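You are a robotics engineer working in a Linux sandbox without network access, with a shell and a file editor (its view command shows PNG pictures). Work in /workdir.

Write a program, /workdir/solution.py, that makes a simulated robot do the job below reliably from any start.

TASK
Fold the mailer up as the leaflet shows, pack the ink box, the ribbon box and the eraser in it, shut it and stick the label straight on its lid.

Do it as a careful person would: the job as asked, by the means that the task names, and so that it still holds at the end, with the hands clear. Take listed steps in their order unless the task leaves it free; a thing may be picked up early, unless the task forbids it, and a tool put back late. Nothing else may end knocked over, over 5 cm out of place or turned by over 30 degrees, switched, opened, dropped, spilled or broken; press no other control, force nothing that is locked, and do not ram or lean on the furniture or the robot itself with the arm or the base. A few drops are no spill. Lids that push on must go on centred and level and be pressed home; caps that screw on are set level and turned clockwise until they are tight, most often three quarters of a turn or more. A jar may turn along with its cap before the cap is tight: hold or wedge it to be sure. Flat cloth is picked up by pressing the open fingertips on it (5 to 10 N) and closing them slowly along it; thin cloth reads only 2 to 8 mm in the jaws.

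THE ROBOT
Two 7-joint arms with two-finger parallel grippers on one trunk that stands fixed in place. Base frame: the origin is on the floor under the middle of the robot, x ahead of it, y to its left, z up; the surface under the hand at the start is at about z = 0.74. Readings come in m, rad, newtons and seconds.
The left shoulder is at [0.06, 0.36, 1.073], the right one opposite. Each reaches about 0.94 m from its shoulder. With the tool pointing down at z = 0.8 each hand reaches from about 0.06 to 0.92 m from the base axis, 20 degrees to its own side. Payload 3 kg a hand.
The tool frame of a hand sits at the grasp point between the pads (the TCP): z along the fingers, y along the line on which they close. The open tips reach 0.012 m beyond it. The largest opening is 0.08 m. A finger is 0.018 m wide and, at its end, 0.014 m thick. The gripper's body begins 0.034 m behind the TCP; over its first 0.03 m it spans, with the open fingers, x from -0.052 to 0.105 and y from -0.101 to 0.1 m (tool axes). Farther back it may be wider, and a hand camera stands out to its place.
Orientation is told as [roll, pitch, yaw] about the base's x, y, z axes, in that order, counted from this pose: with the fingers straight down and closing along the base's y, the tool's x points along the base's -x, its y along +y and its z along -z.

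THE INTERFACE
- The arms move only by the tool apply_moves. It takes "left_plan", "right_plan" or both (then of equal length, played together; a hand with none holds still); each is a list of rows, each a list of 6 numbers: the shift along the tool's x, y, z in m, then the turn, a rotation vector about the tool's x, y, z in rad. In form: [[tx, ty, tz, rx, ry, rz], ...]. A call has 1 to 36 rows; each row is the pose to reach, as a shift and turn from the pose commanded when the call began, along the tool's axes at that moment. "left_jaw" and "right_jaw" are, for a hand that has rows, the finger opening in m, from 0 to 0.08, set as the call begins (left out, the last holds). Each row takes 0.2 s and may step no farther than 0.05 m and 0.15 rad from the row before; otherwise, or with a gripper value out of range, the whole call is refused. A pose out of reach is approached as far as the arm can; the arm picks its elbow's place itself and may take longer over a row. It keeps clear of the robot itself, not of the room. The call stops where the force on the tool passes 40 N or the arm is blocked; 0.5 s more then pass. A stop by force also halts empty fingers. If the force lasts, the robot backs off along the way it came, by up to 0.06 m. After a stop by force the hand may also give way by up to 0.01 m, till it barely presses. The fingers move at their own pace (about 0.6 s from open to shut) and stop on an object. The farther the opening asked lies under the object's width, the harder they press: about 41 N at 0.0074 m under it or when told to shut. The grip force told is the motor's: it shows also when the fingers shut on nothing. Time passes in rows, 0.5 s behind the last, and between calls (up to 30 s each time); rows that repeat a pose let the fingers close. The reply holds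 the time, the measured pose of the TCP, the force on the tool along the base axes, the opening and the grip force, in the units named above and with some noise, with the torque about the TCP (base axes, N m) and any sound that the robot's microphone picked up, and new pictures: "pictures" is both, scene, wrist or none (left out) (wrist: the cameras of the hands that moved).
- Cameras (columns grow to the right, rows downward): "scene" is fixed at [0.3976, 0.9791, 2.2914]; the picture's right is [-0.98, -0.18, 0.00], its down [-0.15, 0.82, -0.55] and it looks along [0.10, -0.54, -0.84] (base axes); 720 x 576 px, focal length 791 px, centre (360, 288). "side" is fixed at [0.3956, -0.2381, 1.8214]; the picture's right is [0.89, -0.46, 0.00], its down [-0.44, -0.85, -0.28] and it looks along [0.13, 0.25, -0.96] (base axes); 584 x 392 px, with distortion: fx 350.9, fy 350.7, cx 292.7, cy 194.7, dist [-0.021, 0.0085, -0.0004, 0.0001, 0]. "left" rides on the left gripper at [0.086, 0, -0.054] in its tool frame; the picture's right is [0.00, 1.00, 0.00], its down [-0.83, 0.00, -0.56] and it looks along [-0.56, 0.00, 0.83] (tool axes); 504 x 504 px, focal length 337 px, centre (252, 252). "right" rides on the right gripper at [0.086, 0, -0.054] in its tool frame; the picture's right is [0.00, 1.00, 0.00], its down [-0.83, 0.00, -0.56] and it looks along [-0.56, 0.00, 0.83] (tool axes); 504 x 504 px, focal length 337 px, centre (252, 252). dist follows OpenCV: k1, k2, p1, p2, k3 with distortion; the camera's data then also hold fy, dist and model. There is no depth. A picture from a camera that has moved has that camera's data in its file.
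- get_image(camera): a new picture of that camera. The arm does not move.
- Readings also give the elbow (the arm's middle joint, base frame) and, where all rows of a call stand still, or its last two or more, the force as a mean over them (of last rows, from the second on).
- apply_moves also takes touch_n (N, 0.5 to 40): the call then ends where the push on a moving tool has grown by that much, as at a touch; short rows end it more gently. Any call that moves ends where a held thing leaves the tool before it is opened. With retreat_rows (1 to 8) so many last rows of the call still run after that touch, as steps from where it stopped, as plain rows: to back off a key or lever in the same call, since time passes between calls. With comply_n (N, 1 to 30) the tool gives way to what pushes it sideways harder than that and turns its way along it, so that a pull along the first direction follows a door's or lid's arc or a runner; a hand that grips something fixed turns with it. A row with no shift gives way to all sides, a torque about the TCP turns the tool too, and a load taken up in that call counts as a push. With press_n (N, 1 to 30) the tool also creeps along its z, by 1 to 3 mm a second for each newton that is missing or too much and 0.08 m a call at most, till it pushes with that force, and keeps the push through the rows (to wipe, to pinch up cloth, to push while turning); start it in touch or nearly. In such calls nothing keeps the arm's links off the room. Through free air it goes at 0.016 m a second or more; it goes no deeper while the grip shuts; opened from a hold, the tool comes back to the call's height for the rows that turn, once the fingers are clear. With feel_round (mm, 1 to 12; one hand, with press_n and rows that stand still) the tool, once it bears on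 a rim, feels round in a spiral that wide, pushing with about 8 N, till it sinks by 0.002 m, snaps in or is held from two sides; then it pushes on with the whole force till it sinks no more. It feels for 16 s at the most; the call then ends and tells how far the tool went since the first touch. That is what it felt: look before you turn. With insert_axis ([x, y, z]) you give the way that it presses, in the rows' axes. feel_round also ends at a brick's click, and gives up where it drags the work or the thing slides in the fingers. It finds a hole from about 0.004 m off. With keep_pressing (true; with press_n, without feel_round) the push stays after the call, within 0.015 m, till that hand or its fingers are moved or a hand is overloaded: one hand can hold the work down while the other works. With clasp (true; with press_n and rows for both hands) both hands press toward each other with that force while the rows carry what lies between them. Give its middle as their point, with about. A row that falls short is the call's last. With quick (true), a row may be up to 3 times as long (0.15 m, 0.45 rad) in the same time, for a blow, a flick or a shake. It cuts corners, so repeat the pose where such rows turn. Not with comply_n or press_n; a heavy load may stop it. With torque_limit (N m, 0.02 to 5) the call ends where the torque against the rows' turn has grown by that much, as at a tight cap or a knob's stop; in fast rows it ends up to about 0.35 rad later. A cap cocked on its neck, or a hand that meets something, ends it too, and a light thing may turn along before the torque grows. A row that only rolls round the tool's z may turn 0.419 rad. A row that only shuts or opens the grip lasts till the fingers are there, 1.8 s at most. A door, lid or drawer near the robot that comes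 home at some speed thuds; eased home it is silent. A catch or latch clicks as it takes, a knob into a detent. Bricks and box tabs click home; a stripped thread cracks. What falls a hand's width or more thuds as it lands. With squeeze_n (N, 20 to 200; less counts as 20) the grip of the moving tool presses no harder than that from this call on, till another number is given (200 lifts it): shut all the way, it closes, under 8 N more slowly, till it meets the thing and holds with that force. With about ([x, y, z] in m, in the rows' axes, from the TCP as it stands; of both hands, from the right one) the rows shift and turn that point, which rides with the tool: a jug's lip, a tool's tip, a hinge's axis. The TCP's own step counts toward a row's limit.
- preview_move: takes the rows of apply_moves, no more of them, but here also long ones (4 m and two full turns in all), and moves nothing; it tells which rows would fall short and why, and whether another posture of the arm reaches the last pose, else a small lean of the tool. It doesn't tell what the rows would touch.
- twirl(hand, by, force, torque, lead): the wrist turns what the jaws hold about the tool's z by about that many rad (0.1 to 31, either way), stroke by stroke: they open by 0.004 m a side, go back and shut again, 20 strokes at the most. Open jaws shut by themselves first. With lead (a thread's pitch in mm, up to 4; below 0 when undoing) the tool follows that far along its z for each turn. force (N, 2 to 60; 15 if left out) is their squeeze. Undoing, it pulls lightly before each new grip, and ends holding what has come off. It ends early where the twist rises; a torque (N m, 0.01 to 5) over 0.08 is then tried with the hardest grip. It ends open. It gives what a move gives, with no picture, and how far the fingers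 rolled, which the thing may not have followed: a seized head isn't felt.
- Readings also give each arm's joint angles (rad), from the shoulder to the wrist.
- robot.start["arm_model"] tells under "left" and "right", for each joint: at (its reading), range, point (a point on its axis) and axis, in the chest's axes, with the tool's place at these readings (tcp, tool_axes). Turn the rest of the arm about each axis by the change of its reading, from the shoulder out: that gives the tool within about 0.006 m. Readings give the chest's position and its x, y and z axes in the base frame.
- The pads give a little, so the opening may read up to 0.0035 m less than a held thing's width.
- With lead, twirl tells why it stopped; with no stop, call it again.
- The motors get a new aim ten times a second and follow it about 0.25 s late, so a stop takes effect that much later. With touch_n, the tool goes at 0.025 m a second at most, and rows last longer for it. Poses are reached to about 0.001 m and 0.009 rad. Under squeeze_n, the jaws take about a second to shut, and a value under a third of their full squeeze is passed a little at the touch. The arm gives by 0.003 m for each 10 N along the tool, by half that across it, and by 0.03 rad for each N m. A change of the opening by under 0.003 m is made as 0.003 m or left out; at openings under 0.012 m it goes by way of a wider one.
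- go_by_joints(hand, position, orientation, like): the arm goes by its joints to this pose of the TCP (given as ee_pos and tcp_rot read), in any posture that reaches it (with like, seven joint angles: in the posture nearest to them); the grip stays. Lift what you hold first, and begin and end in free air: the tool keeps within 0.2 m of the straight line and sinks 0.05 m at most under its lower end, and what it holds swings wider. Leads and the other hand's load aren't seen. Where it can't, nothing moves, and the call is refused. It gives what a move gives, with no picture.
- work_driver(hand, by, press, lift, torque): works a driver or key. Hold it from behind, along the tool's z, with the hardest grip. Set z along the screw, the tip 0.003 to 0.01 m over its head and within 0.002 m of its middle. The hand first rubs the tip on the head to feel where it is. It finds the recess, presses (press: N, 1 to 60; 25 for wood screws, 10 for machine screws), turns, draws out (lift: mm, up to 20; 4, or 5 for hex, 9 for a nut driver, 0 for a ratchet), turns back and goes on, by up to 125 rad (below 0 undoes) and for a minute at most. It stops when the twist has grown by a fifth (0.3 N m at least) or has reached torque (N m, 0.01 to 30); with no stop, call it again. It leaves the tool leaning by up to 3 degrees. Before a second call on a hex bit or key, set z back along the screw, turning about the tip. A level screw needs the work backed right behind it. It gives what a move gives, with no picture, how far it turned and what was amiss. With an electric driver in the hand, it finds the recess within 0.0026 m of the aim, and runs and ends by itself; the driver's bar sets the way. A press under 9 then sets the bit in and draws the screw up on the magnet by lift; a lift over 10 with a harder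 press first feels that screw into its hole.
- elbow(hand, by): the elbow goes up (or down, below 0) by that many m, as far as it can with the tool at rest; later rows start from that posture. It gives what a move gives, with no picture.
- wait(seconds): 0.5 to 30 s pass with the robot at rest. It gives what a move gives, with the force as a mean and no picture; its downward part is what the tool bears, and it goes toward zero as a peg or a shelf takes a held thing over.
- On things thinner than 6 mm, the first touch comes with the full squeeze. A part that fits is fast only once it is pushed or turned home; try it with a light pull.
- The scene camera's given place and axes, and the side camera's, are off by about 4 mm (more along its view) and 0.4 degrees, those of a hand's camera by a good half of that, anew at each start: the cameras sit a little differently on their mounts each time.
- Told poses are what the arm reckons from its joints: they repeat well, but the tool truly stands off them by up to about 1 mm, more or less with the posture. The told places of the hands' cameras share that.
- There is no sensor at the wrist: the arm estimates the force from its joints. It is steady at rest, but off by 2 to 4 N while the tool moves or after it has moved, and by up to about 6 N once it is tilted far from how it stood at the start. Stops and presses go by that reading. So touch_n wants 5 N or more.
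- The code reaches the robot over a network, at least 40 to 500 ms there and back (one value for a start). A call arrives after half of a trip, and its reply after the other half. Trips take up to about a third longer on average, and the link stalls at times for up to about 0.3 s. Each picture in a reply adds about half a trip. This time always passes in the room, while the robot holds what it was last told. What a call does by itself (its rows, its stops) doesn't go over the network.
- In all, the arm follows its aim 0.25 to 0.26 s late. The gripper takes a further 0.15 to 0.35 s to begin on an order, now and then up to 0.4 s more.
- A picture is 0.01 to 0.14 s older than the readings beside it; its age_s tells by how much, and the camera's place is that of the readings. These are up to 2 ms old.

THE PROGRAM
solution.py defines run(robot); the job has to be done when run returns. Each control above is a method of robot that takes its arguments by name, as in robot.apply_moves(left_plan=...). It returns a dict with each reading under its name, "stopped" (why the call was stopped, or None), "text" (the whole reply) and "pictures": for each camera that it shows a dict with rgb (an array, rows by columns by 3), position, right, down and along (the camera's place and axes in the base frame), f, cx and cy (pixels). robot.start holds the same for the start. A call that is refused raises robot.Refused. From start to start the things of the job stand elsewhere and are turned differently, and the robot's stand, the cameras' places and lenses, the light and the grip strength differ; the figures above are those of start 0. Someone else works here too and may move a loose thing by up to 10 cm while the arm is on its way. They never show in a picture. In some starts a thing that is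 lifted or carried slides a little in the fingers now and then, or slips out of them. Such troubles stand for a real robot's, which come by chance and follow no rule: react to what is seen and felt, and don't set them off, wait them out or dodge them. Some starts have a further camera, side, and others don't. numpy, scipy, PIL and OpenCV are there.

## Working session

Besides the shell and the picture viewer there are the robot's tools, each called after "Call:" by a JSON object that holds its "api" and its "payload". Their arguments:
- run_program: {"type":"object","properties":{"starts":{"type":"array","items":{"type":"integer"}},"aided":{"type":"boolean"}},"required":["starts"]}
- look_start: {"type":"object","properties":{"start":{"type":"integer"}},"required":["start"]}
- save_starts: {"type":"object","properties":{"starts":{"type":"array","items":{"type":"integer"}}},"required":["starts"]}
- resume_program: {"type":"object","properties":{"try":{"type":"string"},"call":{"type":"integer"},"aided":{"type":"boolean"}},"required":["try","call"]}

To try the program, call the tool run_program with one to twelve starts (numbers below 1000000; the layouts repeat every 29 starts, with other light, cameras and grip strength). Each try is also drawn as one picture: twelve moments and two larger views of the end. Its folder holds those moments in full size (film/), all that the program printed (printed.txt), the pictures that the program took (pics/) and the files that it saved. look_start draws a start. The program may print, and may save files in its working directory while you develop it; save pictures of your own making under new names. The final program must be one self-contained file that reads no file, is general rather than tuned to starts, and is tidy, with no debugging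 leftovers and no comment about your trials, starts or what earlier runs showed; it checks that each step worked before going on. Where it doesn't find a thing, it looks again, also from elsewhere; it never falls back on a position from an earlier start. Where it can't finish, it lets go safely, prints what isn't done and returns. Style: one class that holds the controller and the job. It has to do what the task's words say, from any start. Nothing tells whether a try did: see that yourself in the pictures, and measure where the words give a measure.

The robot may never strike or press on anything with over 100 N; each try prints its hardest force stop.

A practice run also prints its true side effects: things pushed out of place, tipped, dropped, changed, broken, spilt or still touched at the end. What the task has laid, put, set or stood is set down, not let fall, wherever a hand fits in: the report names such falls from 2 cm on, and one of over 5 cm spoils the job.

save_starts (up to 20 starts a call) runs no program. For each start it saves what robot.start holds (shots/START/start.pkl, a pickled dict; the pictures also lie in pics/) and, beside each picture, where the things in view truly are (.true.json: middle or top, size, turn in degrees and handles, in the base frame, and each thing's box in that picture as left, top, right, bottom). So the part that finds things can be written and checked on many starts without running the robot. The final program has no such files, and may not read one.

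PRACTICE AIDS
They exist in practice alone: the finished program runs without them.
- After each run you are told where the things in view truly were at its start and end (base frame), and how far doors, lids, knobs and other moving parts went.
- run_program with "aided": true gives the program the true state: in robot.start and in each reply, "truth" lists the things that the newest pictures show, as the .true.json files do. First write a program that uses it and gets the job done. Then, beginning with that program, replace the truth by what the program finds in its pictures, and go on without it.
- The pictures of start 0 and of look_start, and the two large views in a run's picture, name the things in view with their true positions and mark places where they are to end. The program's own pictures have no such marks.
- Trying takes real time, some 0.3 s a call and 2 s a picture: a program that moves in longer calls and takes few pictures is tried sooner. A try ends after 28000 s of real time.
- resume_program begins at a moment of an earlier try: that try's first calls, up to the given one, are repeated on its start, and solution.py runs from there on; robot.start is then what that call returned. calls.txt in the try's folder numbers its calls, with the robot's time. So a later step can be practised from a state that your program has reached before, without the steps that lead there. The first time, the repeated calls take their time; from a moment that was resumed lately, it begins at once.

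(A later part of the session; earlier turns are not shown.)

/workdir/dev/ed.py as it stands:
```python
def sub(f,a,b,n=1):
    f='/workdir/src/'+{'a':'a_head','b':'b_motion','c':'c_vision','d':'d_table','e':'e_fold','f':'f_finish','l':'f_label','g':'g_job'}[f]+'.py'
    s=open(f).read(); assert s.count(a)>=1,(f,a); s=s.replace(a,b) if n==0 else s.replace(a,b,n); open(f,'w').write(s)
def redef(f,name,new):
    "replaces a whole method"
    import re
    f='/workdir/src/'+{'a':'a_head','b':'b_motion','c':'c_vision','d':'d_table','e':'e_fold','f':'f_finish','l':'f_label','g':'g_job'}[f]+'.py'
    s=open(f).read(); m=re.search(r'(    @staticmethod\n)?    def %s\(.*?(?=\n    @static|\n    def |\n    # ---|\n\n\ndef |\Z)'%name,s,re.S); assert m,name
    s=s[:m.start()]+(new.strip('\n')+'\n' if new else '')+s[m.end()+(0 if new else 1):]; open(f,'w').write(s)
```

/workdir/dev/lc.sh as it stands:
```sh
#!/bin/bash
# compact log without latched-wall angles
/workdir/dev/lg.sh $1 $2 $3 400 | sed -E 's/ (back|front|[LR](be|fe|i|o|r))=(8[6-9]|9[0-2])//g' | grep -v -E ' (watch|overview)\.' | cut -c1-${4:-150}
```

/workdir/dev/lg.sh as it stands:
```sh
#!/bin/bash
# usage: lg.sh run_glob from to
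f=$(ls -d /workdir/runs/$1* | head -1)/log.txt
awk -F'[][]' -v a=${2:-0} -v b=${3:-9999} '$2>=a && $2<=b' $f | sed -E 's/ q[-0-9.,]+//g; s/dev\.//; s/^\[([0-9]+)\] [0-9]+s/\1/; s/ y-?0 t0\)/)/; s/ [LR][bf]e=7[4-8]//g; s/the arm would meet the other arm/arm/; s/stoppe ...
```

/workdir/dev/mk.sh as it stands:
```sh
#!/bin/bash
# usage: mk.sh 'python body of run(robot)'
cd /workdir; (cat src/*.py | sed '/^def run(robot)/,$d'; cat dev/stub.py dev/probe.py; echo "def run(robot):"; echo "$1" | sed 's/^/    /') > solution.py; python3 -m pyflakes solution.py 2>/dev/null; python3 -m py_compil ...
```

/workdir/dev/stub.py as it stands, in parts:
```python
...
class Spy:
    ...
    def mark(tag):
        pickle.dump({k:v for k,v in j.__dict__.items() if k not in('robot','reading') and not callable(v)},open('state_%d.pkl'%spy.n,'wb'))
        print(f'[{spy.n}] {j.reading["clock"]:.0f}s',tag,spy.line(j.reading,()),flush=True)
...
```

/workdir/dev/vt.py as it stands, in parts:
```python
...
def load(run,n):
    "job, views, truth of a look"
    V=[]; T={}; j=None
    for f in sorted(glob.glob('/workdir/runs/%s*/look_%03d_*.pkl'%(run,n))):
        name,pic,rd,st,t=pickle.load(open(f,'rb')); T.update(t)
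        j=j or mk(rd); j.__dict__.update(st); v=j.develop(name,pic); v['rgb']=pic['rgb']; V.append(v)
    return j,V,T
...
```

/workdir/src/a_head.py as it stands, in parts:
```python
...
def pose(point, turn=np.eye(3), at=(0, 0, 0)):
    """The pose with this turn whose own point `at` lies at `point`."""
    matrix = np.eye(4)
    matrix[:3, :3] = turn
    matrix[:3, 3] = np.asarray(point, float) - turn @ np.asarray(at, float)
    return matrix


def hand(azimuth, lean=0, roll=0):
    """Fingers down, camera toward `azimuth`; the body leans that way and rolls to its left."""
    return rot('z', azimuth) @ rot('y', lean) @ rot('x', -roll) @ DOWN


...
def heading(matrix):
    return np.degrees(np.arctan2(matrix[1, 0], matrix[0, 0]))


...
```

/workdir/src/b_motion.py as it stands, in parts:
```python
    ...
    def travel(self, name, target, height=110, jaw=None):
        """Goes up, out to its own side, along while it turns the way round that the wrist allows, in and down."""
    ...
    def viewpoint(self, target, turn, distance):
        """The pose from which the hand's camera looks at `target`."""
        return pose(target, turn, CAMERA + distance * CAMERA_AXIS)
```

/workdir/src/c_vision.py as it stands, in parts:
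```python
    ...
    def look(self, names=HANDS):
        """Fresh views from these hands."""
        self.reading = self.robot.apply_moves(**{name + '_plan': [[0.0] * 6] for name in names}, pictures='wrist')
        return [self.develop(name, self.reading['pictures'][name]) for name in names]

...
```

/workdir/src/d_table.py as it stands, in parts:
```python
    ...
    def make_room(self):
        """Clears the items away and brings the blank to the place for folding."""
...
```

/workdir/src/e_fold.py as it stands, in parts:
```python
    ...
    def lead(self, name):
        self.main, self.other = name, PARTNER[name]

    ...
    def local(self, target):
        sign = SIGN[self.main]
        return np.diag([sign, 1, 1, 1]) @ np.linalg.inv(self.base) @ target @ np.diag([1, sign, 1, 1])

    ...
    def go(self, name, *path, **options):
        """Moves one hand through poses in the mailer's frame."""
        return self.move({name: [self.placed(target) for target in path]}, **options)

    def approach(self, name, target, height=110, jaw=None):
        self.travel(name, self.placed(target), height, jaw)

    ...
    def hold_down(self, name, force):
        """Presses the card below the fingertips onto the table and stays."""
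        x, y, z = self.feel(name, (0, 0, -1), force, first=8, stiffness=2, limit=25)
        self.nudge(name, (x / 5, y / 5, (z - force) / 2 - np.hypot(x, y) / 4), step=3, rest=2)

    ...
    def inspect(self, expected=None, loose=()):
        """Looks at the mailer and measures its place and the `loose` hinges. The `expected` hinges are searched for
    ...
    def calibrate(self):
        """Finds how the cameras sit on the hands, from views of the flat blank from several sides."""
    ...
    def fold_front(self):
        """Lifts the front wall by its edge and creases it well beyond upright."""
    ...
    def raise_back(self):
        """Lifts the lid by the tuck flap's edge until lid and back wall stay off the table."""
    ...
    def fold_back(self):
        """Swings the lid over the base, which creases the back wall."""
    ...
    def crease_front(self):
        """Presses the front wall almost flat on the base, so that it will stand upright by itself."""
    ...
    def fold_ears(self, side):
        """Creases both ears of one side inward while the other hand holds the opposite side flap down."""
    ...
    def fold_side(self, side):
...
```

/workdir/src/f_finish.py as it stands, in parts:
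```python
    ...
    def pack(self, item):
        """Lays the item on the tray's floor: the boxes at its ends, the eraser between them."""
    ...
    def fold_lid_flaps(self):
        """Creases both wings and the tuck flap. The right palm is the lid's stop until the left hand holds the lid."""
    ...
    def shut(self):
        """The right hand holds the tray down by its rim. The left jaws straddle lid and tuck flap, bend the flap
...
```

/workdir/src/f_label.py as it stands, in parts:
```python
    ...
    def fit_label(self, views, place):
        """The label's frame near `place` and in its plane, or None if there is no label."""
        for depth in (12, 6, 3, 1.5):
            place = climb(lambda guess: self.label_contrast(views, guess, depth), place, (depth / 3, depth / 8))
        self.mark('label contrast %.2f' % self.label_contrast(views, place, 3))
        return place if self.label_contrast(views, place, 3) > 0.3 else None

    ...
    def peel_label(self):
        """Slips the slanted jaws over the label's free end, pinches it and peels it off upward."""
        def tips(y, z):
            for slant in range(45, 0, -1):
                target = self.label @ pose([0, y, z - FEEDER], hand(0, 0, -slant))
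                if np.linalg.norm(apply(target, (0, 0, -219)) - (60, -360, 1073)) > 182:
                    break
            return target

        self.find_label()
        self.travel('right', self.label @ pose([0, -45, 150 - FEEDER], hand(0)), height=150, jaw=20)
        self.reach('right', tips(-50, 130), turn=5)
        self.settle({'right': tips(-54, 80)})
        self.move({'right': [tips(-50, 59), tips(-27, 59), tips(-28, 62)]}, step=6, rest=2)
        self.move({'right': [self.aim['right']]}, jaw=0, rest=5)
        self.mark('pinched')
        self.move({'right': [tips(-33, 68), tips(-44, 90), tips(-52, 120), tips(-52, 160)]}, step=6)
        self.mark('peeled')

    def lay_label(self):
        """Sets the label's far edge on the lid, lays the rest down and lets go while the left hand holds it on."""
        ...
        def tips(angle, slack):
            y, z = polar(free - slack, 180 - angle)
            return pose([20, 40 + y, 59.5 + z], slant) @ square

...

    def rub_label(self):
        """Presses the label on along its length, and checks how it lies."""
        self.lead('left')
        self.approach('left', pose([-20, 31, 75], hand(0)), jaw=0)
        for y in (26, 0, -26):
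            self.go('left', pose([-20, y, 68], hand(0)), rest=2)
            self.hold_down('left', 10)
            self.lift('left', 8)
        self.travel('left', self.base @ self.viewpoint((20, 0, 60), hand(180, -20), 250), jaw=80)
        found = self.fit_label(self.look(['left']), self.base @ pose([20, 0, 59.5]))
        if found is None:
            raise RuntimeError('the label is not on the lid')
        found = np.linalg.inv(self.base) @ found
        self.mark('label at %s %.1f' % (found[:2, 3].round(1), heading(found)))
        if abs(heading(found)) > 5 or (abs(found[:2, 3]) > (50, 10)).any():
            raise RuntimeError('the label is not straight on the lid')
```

```bash
cd /workdir; ls runs | tail -8; cat runs/094*/printed.txt | cut -c1-250; nproc; free -g
```

```text
087_start16
088_start16
089_start16
090_start16
091_start16
092_start16
093_start16
094_start16
[644] 943s fix  M(-0,-2,1 y0 t0) back=91 Li=92 Lo=90 Lr=88 Lw=103 lid=91 Ri=92 Ro=90 Rr=87 Rw=91
[650] 954s label contrast 1.01  M(-0,-2,1 y0 t0) LAB(2,2,0 y4 t0) Lo=90 Lr=88 Lw=103 lid=91 Ri=92 Ro=90 Rr=87 Rw=91
[656] 969s pinched  M(-0,-2,1 y0 t0) LAB(-0,2,8 y-0 t1) back=91 Lo=90 Lr=88 Lw=103 Ri=92 Ro=90 Rr=87 Rw=91
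[657] 974s peeled  M(-0,-2,1 y0 t0) LAB(-0,-34,79 y1 t49) Lo=90 Lr=88 Lw=103 lid=91 Ri=92 Ro=90 Rr=87 Rw=91
[657] 974s peel_label()  M(-0,-2,1 y0 t0) LAB(-0,-34,79 y1 t49) Lo=90 Lr=88 Lw=103 lid=91 Ri=92 Ro=90 Rr=87 Rw=91
[666] 987s label contrast 0.50  M(-0,-2,1 y0 t0) LAB(21,7,108 y0 t49) back=91 front=90 Lr=88 Lw=103 lid=91 Ri=92 Ro=90 Rr=87 Rw=91 tuck=88
[666] 987s held [-0.  0.] 0.8  M(-0,-2,1 y0 t0) LAB(21,7,108 y0 t49) back=91 front=90 Lr=88 Lw=103 lid=91 Ri=92 Ro=90 Rr=87 Rw=91 tuck=88
[670] 993s laid  M(-1,-2,1 y-1 t0) LAB(19,4,70 y-1 t1) back=91 front=90 Lr=88 Lw=103 lid=91 Ri=92 Ro=90 Rr=87 Rw=91 tuck=88
[677] 1004s released  M(-0,-2,1 y-1 t0) LAB(20,-0,58 y-1 t2) back=91 front=90 Lr=87 Lw=103 lid=92 Ri=92 Ro=90 Rr=87 Rw=91 tuck=88
[683] 1014s lay_label()  M(-0,-2,1 y-1 t0) LAB(20,-0,60 y-1 t1) back=91 front=90 Lr=87 Lw=103 lid=90 Ri=92 Ro=90 Rr=87 Rw=91 tuck=90
[716] 1054s label contrast 0.86  M(-0,-1,1 y-1 t0) LAB(20,1,58 y-1 t2) back=91 front=89 Lr=87 Lw=103 lid=91 Ri=92 Ro=90 Rr=87 Rw=91 tuck=88
[716] 1054s label at [20.   1.1] -1.2  M(-0,-1,1 y-1 t0) LAB(20,1,58 y-1 t2) back=91 front=89 Lr=87 Lw=103 lid=91 Ri=92 Ro=90 Rr=87 Rw=91 tuck=88
[716] 1054s rub_label()  M(-0,-1,1 y-1 t0) LAB(20,1,58 y-1 t2) back=91 front=89 Lr=87 Lw=103 lid=91 Ri=92 Ro=90 Rr=87 Rw=91 tuck=88
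2
               total        used        free      shared  buff/cache   available
Mem:               3           0           3           0           0           3
Swap:              0           0           0
```

```bash
cd /workdir; python3 - <<'E'
import pickle,glob
f=sorted(glob.glob('runs/094*/look_*.pkl'))[-1]
d=pickle.load(open(f,'rb'))
for k,v in d[4].items(): print(k,v)
E
ls runs/094*; dev/lc.sh 094 683 716 170 | head -40
```

```text
mailer {'name': 'mailer', 'centre': [0.483, 0.079, 0.741], 'size': [0.186, 0.103, 0.003], 'yaw': -85.0, 'tilt': 0, 'foot_top_z': [0.74, 0.743]}
ink box {'name': 'ink box', 'centre': [0.479, 0.121, 0.752], 'size': [0.072, 0.044, 0.018], 'yaw': -175.0, 'tilt': 0, 'foot_top_z': [0.743, 0.761]}
mailer inside {'name': 'mailer inside', 'top': [0.487, 0.08, 0.743], 'size': [0.142, 0.076], 'yaw': -85.0}
ribbon box {'name': 'ribbon box', 'centre': [0.485, 0.036, 0.751], 'size': [0.076, 0.04, 0.017], 'yaw': -176.0, 'tilt': 0, 'foot_top_z': [0.743, 0.76]}
eraser {'name': 'eraser', 'centre': [0.481, 0.079, 0.751], 'size': [0.066, 0.03, 0.017], 'yaw': 5.0, 'tilt': 0, 'foot_top_z': [0.743, 0.76]}
label {'name': 'label', 'centre': [0.487, 0.059, 0.798], 'size': [0.06, 0.08, 0.0], 'yaw': -85.0, 'tilt': 2, 'foot_top_z': [0.796, 0.8]}
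mailer lid {'name': 'mailer lid', 'centre': [0.483, 0.079, 0.796], 'moves': 'turns', 'axis': [0.1, -1.0, 0.0], 'pivot': [0.533, 0.084, 0.798], 'now': 91.2, 'shut_open': [90.0, 0.0]}
mailer right wall top {'name': 'mailer right wall top', 'centre': [0.491, -0.011, 0.799], 'moves': 'turns', 'axis': [-1.0, -0.1, 0.0], 'pivot': [0.492, -0.014, 0.798], 'now': 87.1, 'shut_open': [90.0, 0.0]}
mailer right lid wing {'name': 'mailer right lid wing', 'centre': [0.492, -0.002, 0.776], 'handles': [[0.482, -0.003, 0.756]], 'moves': 'turns', 'axis': [0.99, 0.1, 0.04], 'pivot': [0.493, -0.002, 0.796], 'now': 90.7, 'shut_open': [90.0, 0.0]}
mailer left wall top {'name': 'mailer left wall top', 'centre': [0.474, 0.169, 0.799], 'moves': 'turns', 'axis': [1.0, 0.1, 0.0], 'pivot': [0.474, 0.172, 0.798], 'now': 87.3, 'shut_open': [90.0, 0.0]}
mailer back wall {'name': 'mailer back wall', 'centre': [0.534, 0.084, 0.77], 'moves': 'turns', 'axis': [0.1, -1.0, 0.0], 'pivot': [0.534, 0.084, 0.741], 'now': 91.2, 'shut_open': [90.0, 0.0]}
mailer tuck flap {'name': 'mailer tuck flap', 'centre': [0.434, 0.074, 0.769], 'handles': [[0.434, 0.074, 0.752]], 'moves': 'turns', 'axis': [0.1, -1.0, 0.0], 'pivot': [0.434, 0.074, 0.794], 'now': 88.3, 'shut_open': [90.0, 0.0]}
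mailer front wall {'name': 'mailer front wall', 'centre': [0.431, 0.074, 0.77], 'moves': 'turns', 'axis': [-0.1, 1.0, 0.0], 'pivot': [0.432, 0.074, 0.741], 'now': 89.3, 'shut_open': [90.0, 0.0]}
mailer right inner wall {'name': 'mailer right inner wall', 'centre': [0.491, -0.007, 0.771], 'handles': [[0.491, -0.006, 0.751]], 'moves': 'turns', 'axis': [-1.0, -0.1, 0.0], 'pivot': [0.491, -0.007, 0.799], 'now': 92.2, 'shut_open': [90.0, 0.0]}
mailer right outer wall {'name': 'mailer right outer wall', 'centre': [0.492, -0.014, 0.77], 'moves': 'turns', 'axis': [-1.0, -0.1, 0.0], 'pivot': [0.492, -0.014, 0.741], 'now': 89.5, 'shut_open': [90.0, 0.0]}
mailer left lid wing {'name': 'mailer left lid wing', 'centre': [0.476, 0.156, 0.776], 'handles': [[0.467, 0.151, 0.757]], 'moves': 'turns', 'axis': [-0.99, -0.1, -0.04], 'pivot': [0.477, 0.161, 0.796], 'now': 103.2, 'shut_open': [90.0, 0.0]}
calls.txt
film
film.png
log.txt
look_650_right.pkl
look_666_left.pkl
look_716_left.pkl
pics
printed.txt
solution.py
state_644.pkl
state_650.pkl
state_656.pkl
state_657.pkl
state_666.pkl
state_670.pkl
state_677.pkl
state_683.pkl
state_716.pkl
683 straighten.swing R(230.1,-50.1,190.0) F(-1,0,-2) o6.6 M(-0,-2,1 y-1 t0) LAB(20,-0,60 y-1 t1) Lw=103 lid=90 Rw=91 tuck=90
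685 approach.travel L(-41.7,37.7,110.6) F(1,-1,1) o0.0 M(-0,-2,1 y-1 t0) LAB(20,-0,60 y-1 t1) Lw=103 lid=90 Rw=91 tuck=90
687 approach.travel L(20.2,31.1,75.5) F(0,-1,1) o0.0 M(-0,-2,1 y-1 t0) LAB(20,-0,60 y-1 t1) Lw=103 lid=90 Rw=91 tuck=90
688 rub_label L(20.1,26.1,67.5) F(0,-1,1) o0.0 M(-0,-2,1 y-1 t0) LAB(20,-0,60 y-1 t1) Lw=103 lid=90 Rw=91 tuck=90
689 feel.nudge L(20.0,26.1,60.5) F(-1,-2,3) o0.0 M(-0,-2,1 y-1 t0) LAB(20,-0,60 y-1 t0) Lw=103 lid=90 Rw=91 tuck=90
690 feel.nudge L(20.1,26.3,60.0) F(-2,-5,10) o0.0 M(-0,-2,1 y-1 t0) LAB(20,1,58 y-1 t2) Lw=103 lid=92 Rw=91 tuck=88
691 hold_down.nudge L(20.1,26.3,60.0) F(-1,-5,14) o0.0 M(-0,-2,1 y-1 t0) LAB(20,1,58 y-1 t2) Lw=103 lid=92 Rw=91 tuck=88
693 rub_label.lift L(20.1,26.3,63.3) F(0,-2,1) o0.0 M(-0,-2,1 y-1 t0) LAB(20,1,63 y-1 t4) Lw=103 lid=86 Rw=91 tuck=94
694 lift.settle L(20.0,25.9,67.4) F(0,-2,-1) o0.0 M(-0,-2,1 y-1 t0) LAB(20,1,65 y-1 t6) Lw=103 lid=84 Rw=91 tuck=95
696 rub_label L(19.9,0.6,68.3) F(-0,-1,0) o0.0 M(-0,-2,1 y-1 t0) LAB(20,1,65 y-1 t6) Lw=103 lid=84 Rw=91 tuck=95
697 feel.nudge L(20.2,0.3,61.3) F(-1,-1,1) o0.0 M(-0,-2,1 y-1 t0) LAB(20,1,61 y-1 t0) Lw=103 lid=89 Rw=91 tuck=91
698 feel.nudge L(20.1,0.0,59.0) F(-2,-3,7) o0.0 M(-0,-1,1 y-1 t0) LAB(20,1,58 y-1 t2) Lw=103 lid=92 Rw=91 tuck=88
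699 feel.nudge L(20.1,0.0,58.9) F(-3,-4,10) o0.0 M(-0,-1,1 y-1 t0) LAB(20,1,58 y-1 t2) Lw=103 lid=92 Rw=91 tuck=88
700 hold_down.nudge L(20.2,0.0,58.8) F(-3,-5,12) o0.0 M(-0,-1,1 y-1 t0) LAB(20,1,58 y-1 t2) Lw=103 lid=92 Rw=91 tuck=88
702 rub_label.lift L(21.0,0.4,62.2) F(1,-2,1) o0.0 M(-0,-1,1 y-1 t0) LAB(20,1,58 y-1 t2) Lw=103 lid=92 Rw=91 tuck=88
703 lift.settle L(21.0,0.3,66.9) F(1,-1,1) o0.0 M(-0,-1,1 y-1 t0) LAB(20,1,58 y-1 t2) Lw=103 lid=92 Rw=91 tuck=88
705 rub_label L(18.8,-25.6,68.2) F(1,-2,-0) o0.0 M(-0,-1,1 y-1 t0) LAB(20,1,58 y-1 t2) Lw=103 lid=92 Rw=91 tuck=88
706 feel.nudge L(19.4,-26.1,60.1) F(0,0,1) o0.0 M(-0,-1,1 y-1 t0) LAB(20,1,58 y-1 t2) Lw=103 lid=92 Rw=91 tuck=88
707 feel.nudge L(19.6,-26.0,57.8) F(-1,-2,4) o0.0 M(-0,-1,1 y-1 t0) LAB(20,1,58 y-1 t3) Lw=103 lid=92 Rw=91 tuck=88
708 feel.nudge L(19.7,-25.8,57.3) F(-2,-4,10) o0.0 M(-0,-1,1 y-1 t0) LAB(20,1,58 y-1 t3) Lw=103 lid=92 Rw=91 tuck=88
709 hold_down.nudge L(19.7,-25.8,57.3) F(-1,-4,12) o0.0 M(-0,-1,1 y-1 t0) LAB(20,1,58 y-1 t3) Lw=103 lid=92 Rw=91 tuck=88
710 rub_label.lift L(19.4,-25.4,60.0) F(1,-2,0) o0.0 M(-0,-1,1 y-1 t0) LAB(20,1,58 y-1 t2) Lw=103 lid=91 Rw=91 tuck=88
711 lift.settle L(19.2,-25.5,65.6) F(0,-1,-1) o0.0 M(-0,-1,1 y-1 t0) LAB(20,1,58 y-1 t2) Lw=103 lid=91 Rw=91 tuck=88
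713 rub_label.travel L(-46.0,6.8,211.4) F(1,-1,1) o79.6 M(-0,-1,1 y-1 t0) LAB(20,1,58 y-1 t2) Lw=103 lid=91 Rw=91 tuck=88
715 rub_label.travel L(17.7,0.5,211.0) F(2,0,-1) o79.6 M(-0,-1,1 y-1 t0) LAB(20,1,58 y-1 t2) Lw=103 lid=91 Rw=91 tuck=88
716 rub_label.look L(17.6,0.5,211.1) F(2,1,-1) o79.6 M(-0,-1,1 y-1 t0) LAB(20,1,58 y-1 t2) Lw=103 lid=91 Rw=91 tuck=88
```

```bash
cd /workdir; : > dev/probe.py; cd dev; python3 - <<'E'
from ed import *
sub('l',"tips(-27, 59), tips(-28, 62)]","tips(-27, 59), tips(-29, 65)]")
sub('l',"[tips(-33, 68), tips(-44, 90)","[tips(-33, 71), tips(-44, 90)")
redef('l','rub_label','''
    def rub_label(self):
        """Dabs the label on from the lid's hinge toward its front, which also presses the lid home."""
        self.lead('left')

        def finger(y, z):
            return pose([-20, y, z], hand(-90))

        self.approach('left', finger(12, 68), jaw=0)
        self.hold_down('left', 10)
        depth = self.local(self.aim['left'])[2, 3]
        self.go('left', finger(12, 64), finger(30, 66), step=4, rest=0)
        for y in range(30, -34, -9):
            self.go('left', finger(y, 64), finger(y, depth + (y - 12) / 18), step=2.5, rest=2)
            self.go('left', finger(y, 60), finger(y, 65), step=3, rest=0)
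        self.travel('left', self.base @ self.viewpoint((20, 0, 60), hand(180, -20), 250), jaw=80)
        found = self.fit_label(self.look(['left']), self.base @ pose([20, 0, 59.5]))
        if found is None:
            raise RuntimeError('the label is not on the lid')
        found = np.linalg.inv(self.base) @ found
        self.mark('label at %s %.1f' % (found[:2, 3].round(1), heading(found)))
        if abs(heading(found)) > 5 or (abs(found[:2, 3]) > (50, 10)).any():
            raise RuntimeError('the label is not straight on the lid')
''')
E
cd ..
cat > dev/probe.py <<'E'
ALL=['make_room()','calibrate()','fold_front()','raise_back()','fold_back()','crease_front()','fold_ears("left")','fold_ears("right")','fold_side("right")','fold_side("left")','pack("ink box")','pack("ribbon box")','pack("eraser")','inspect(None,["lid","tuck"])','fold_lid_flaps()','shut()','peel_label()','lay_label()','rub_label()']
E
dev/mk.sh 'dev(robot,ALL)'
```

```text
(no output)
```

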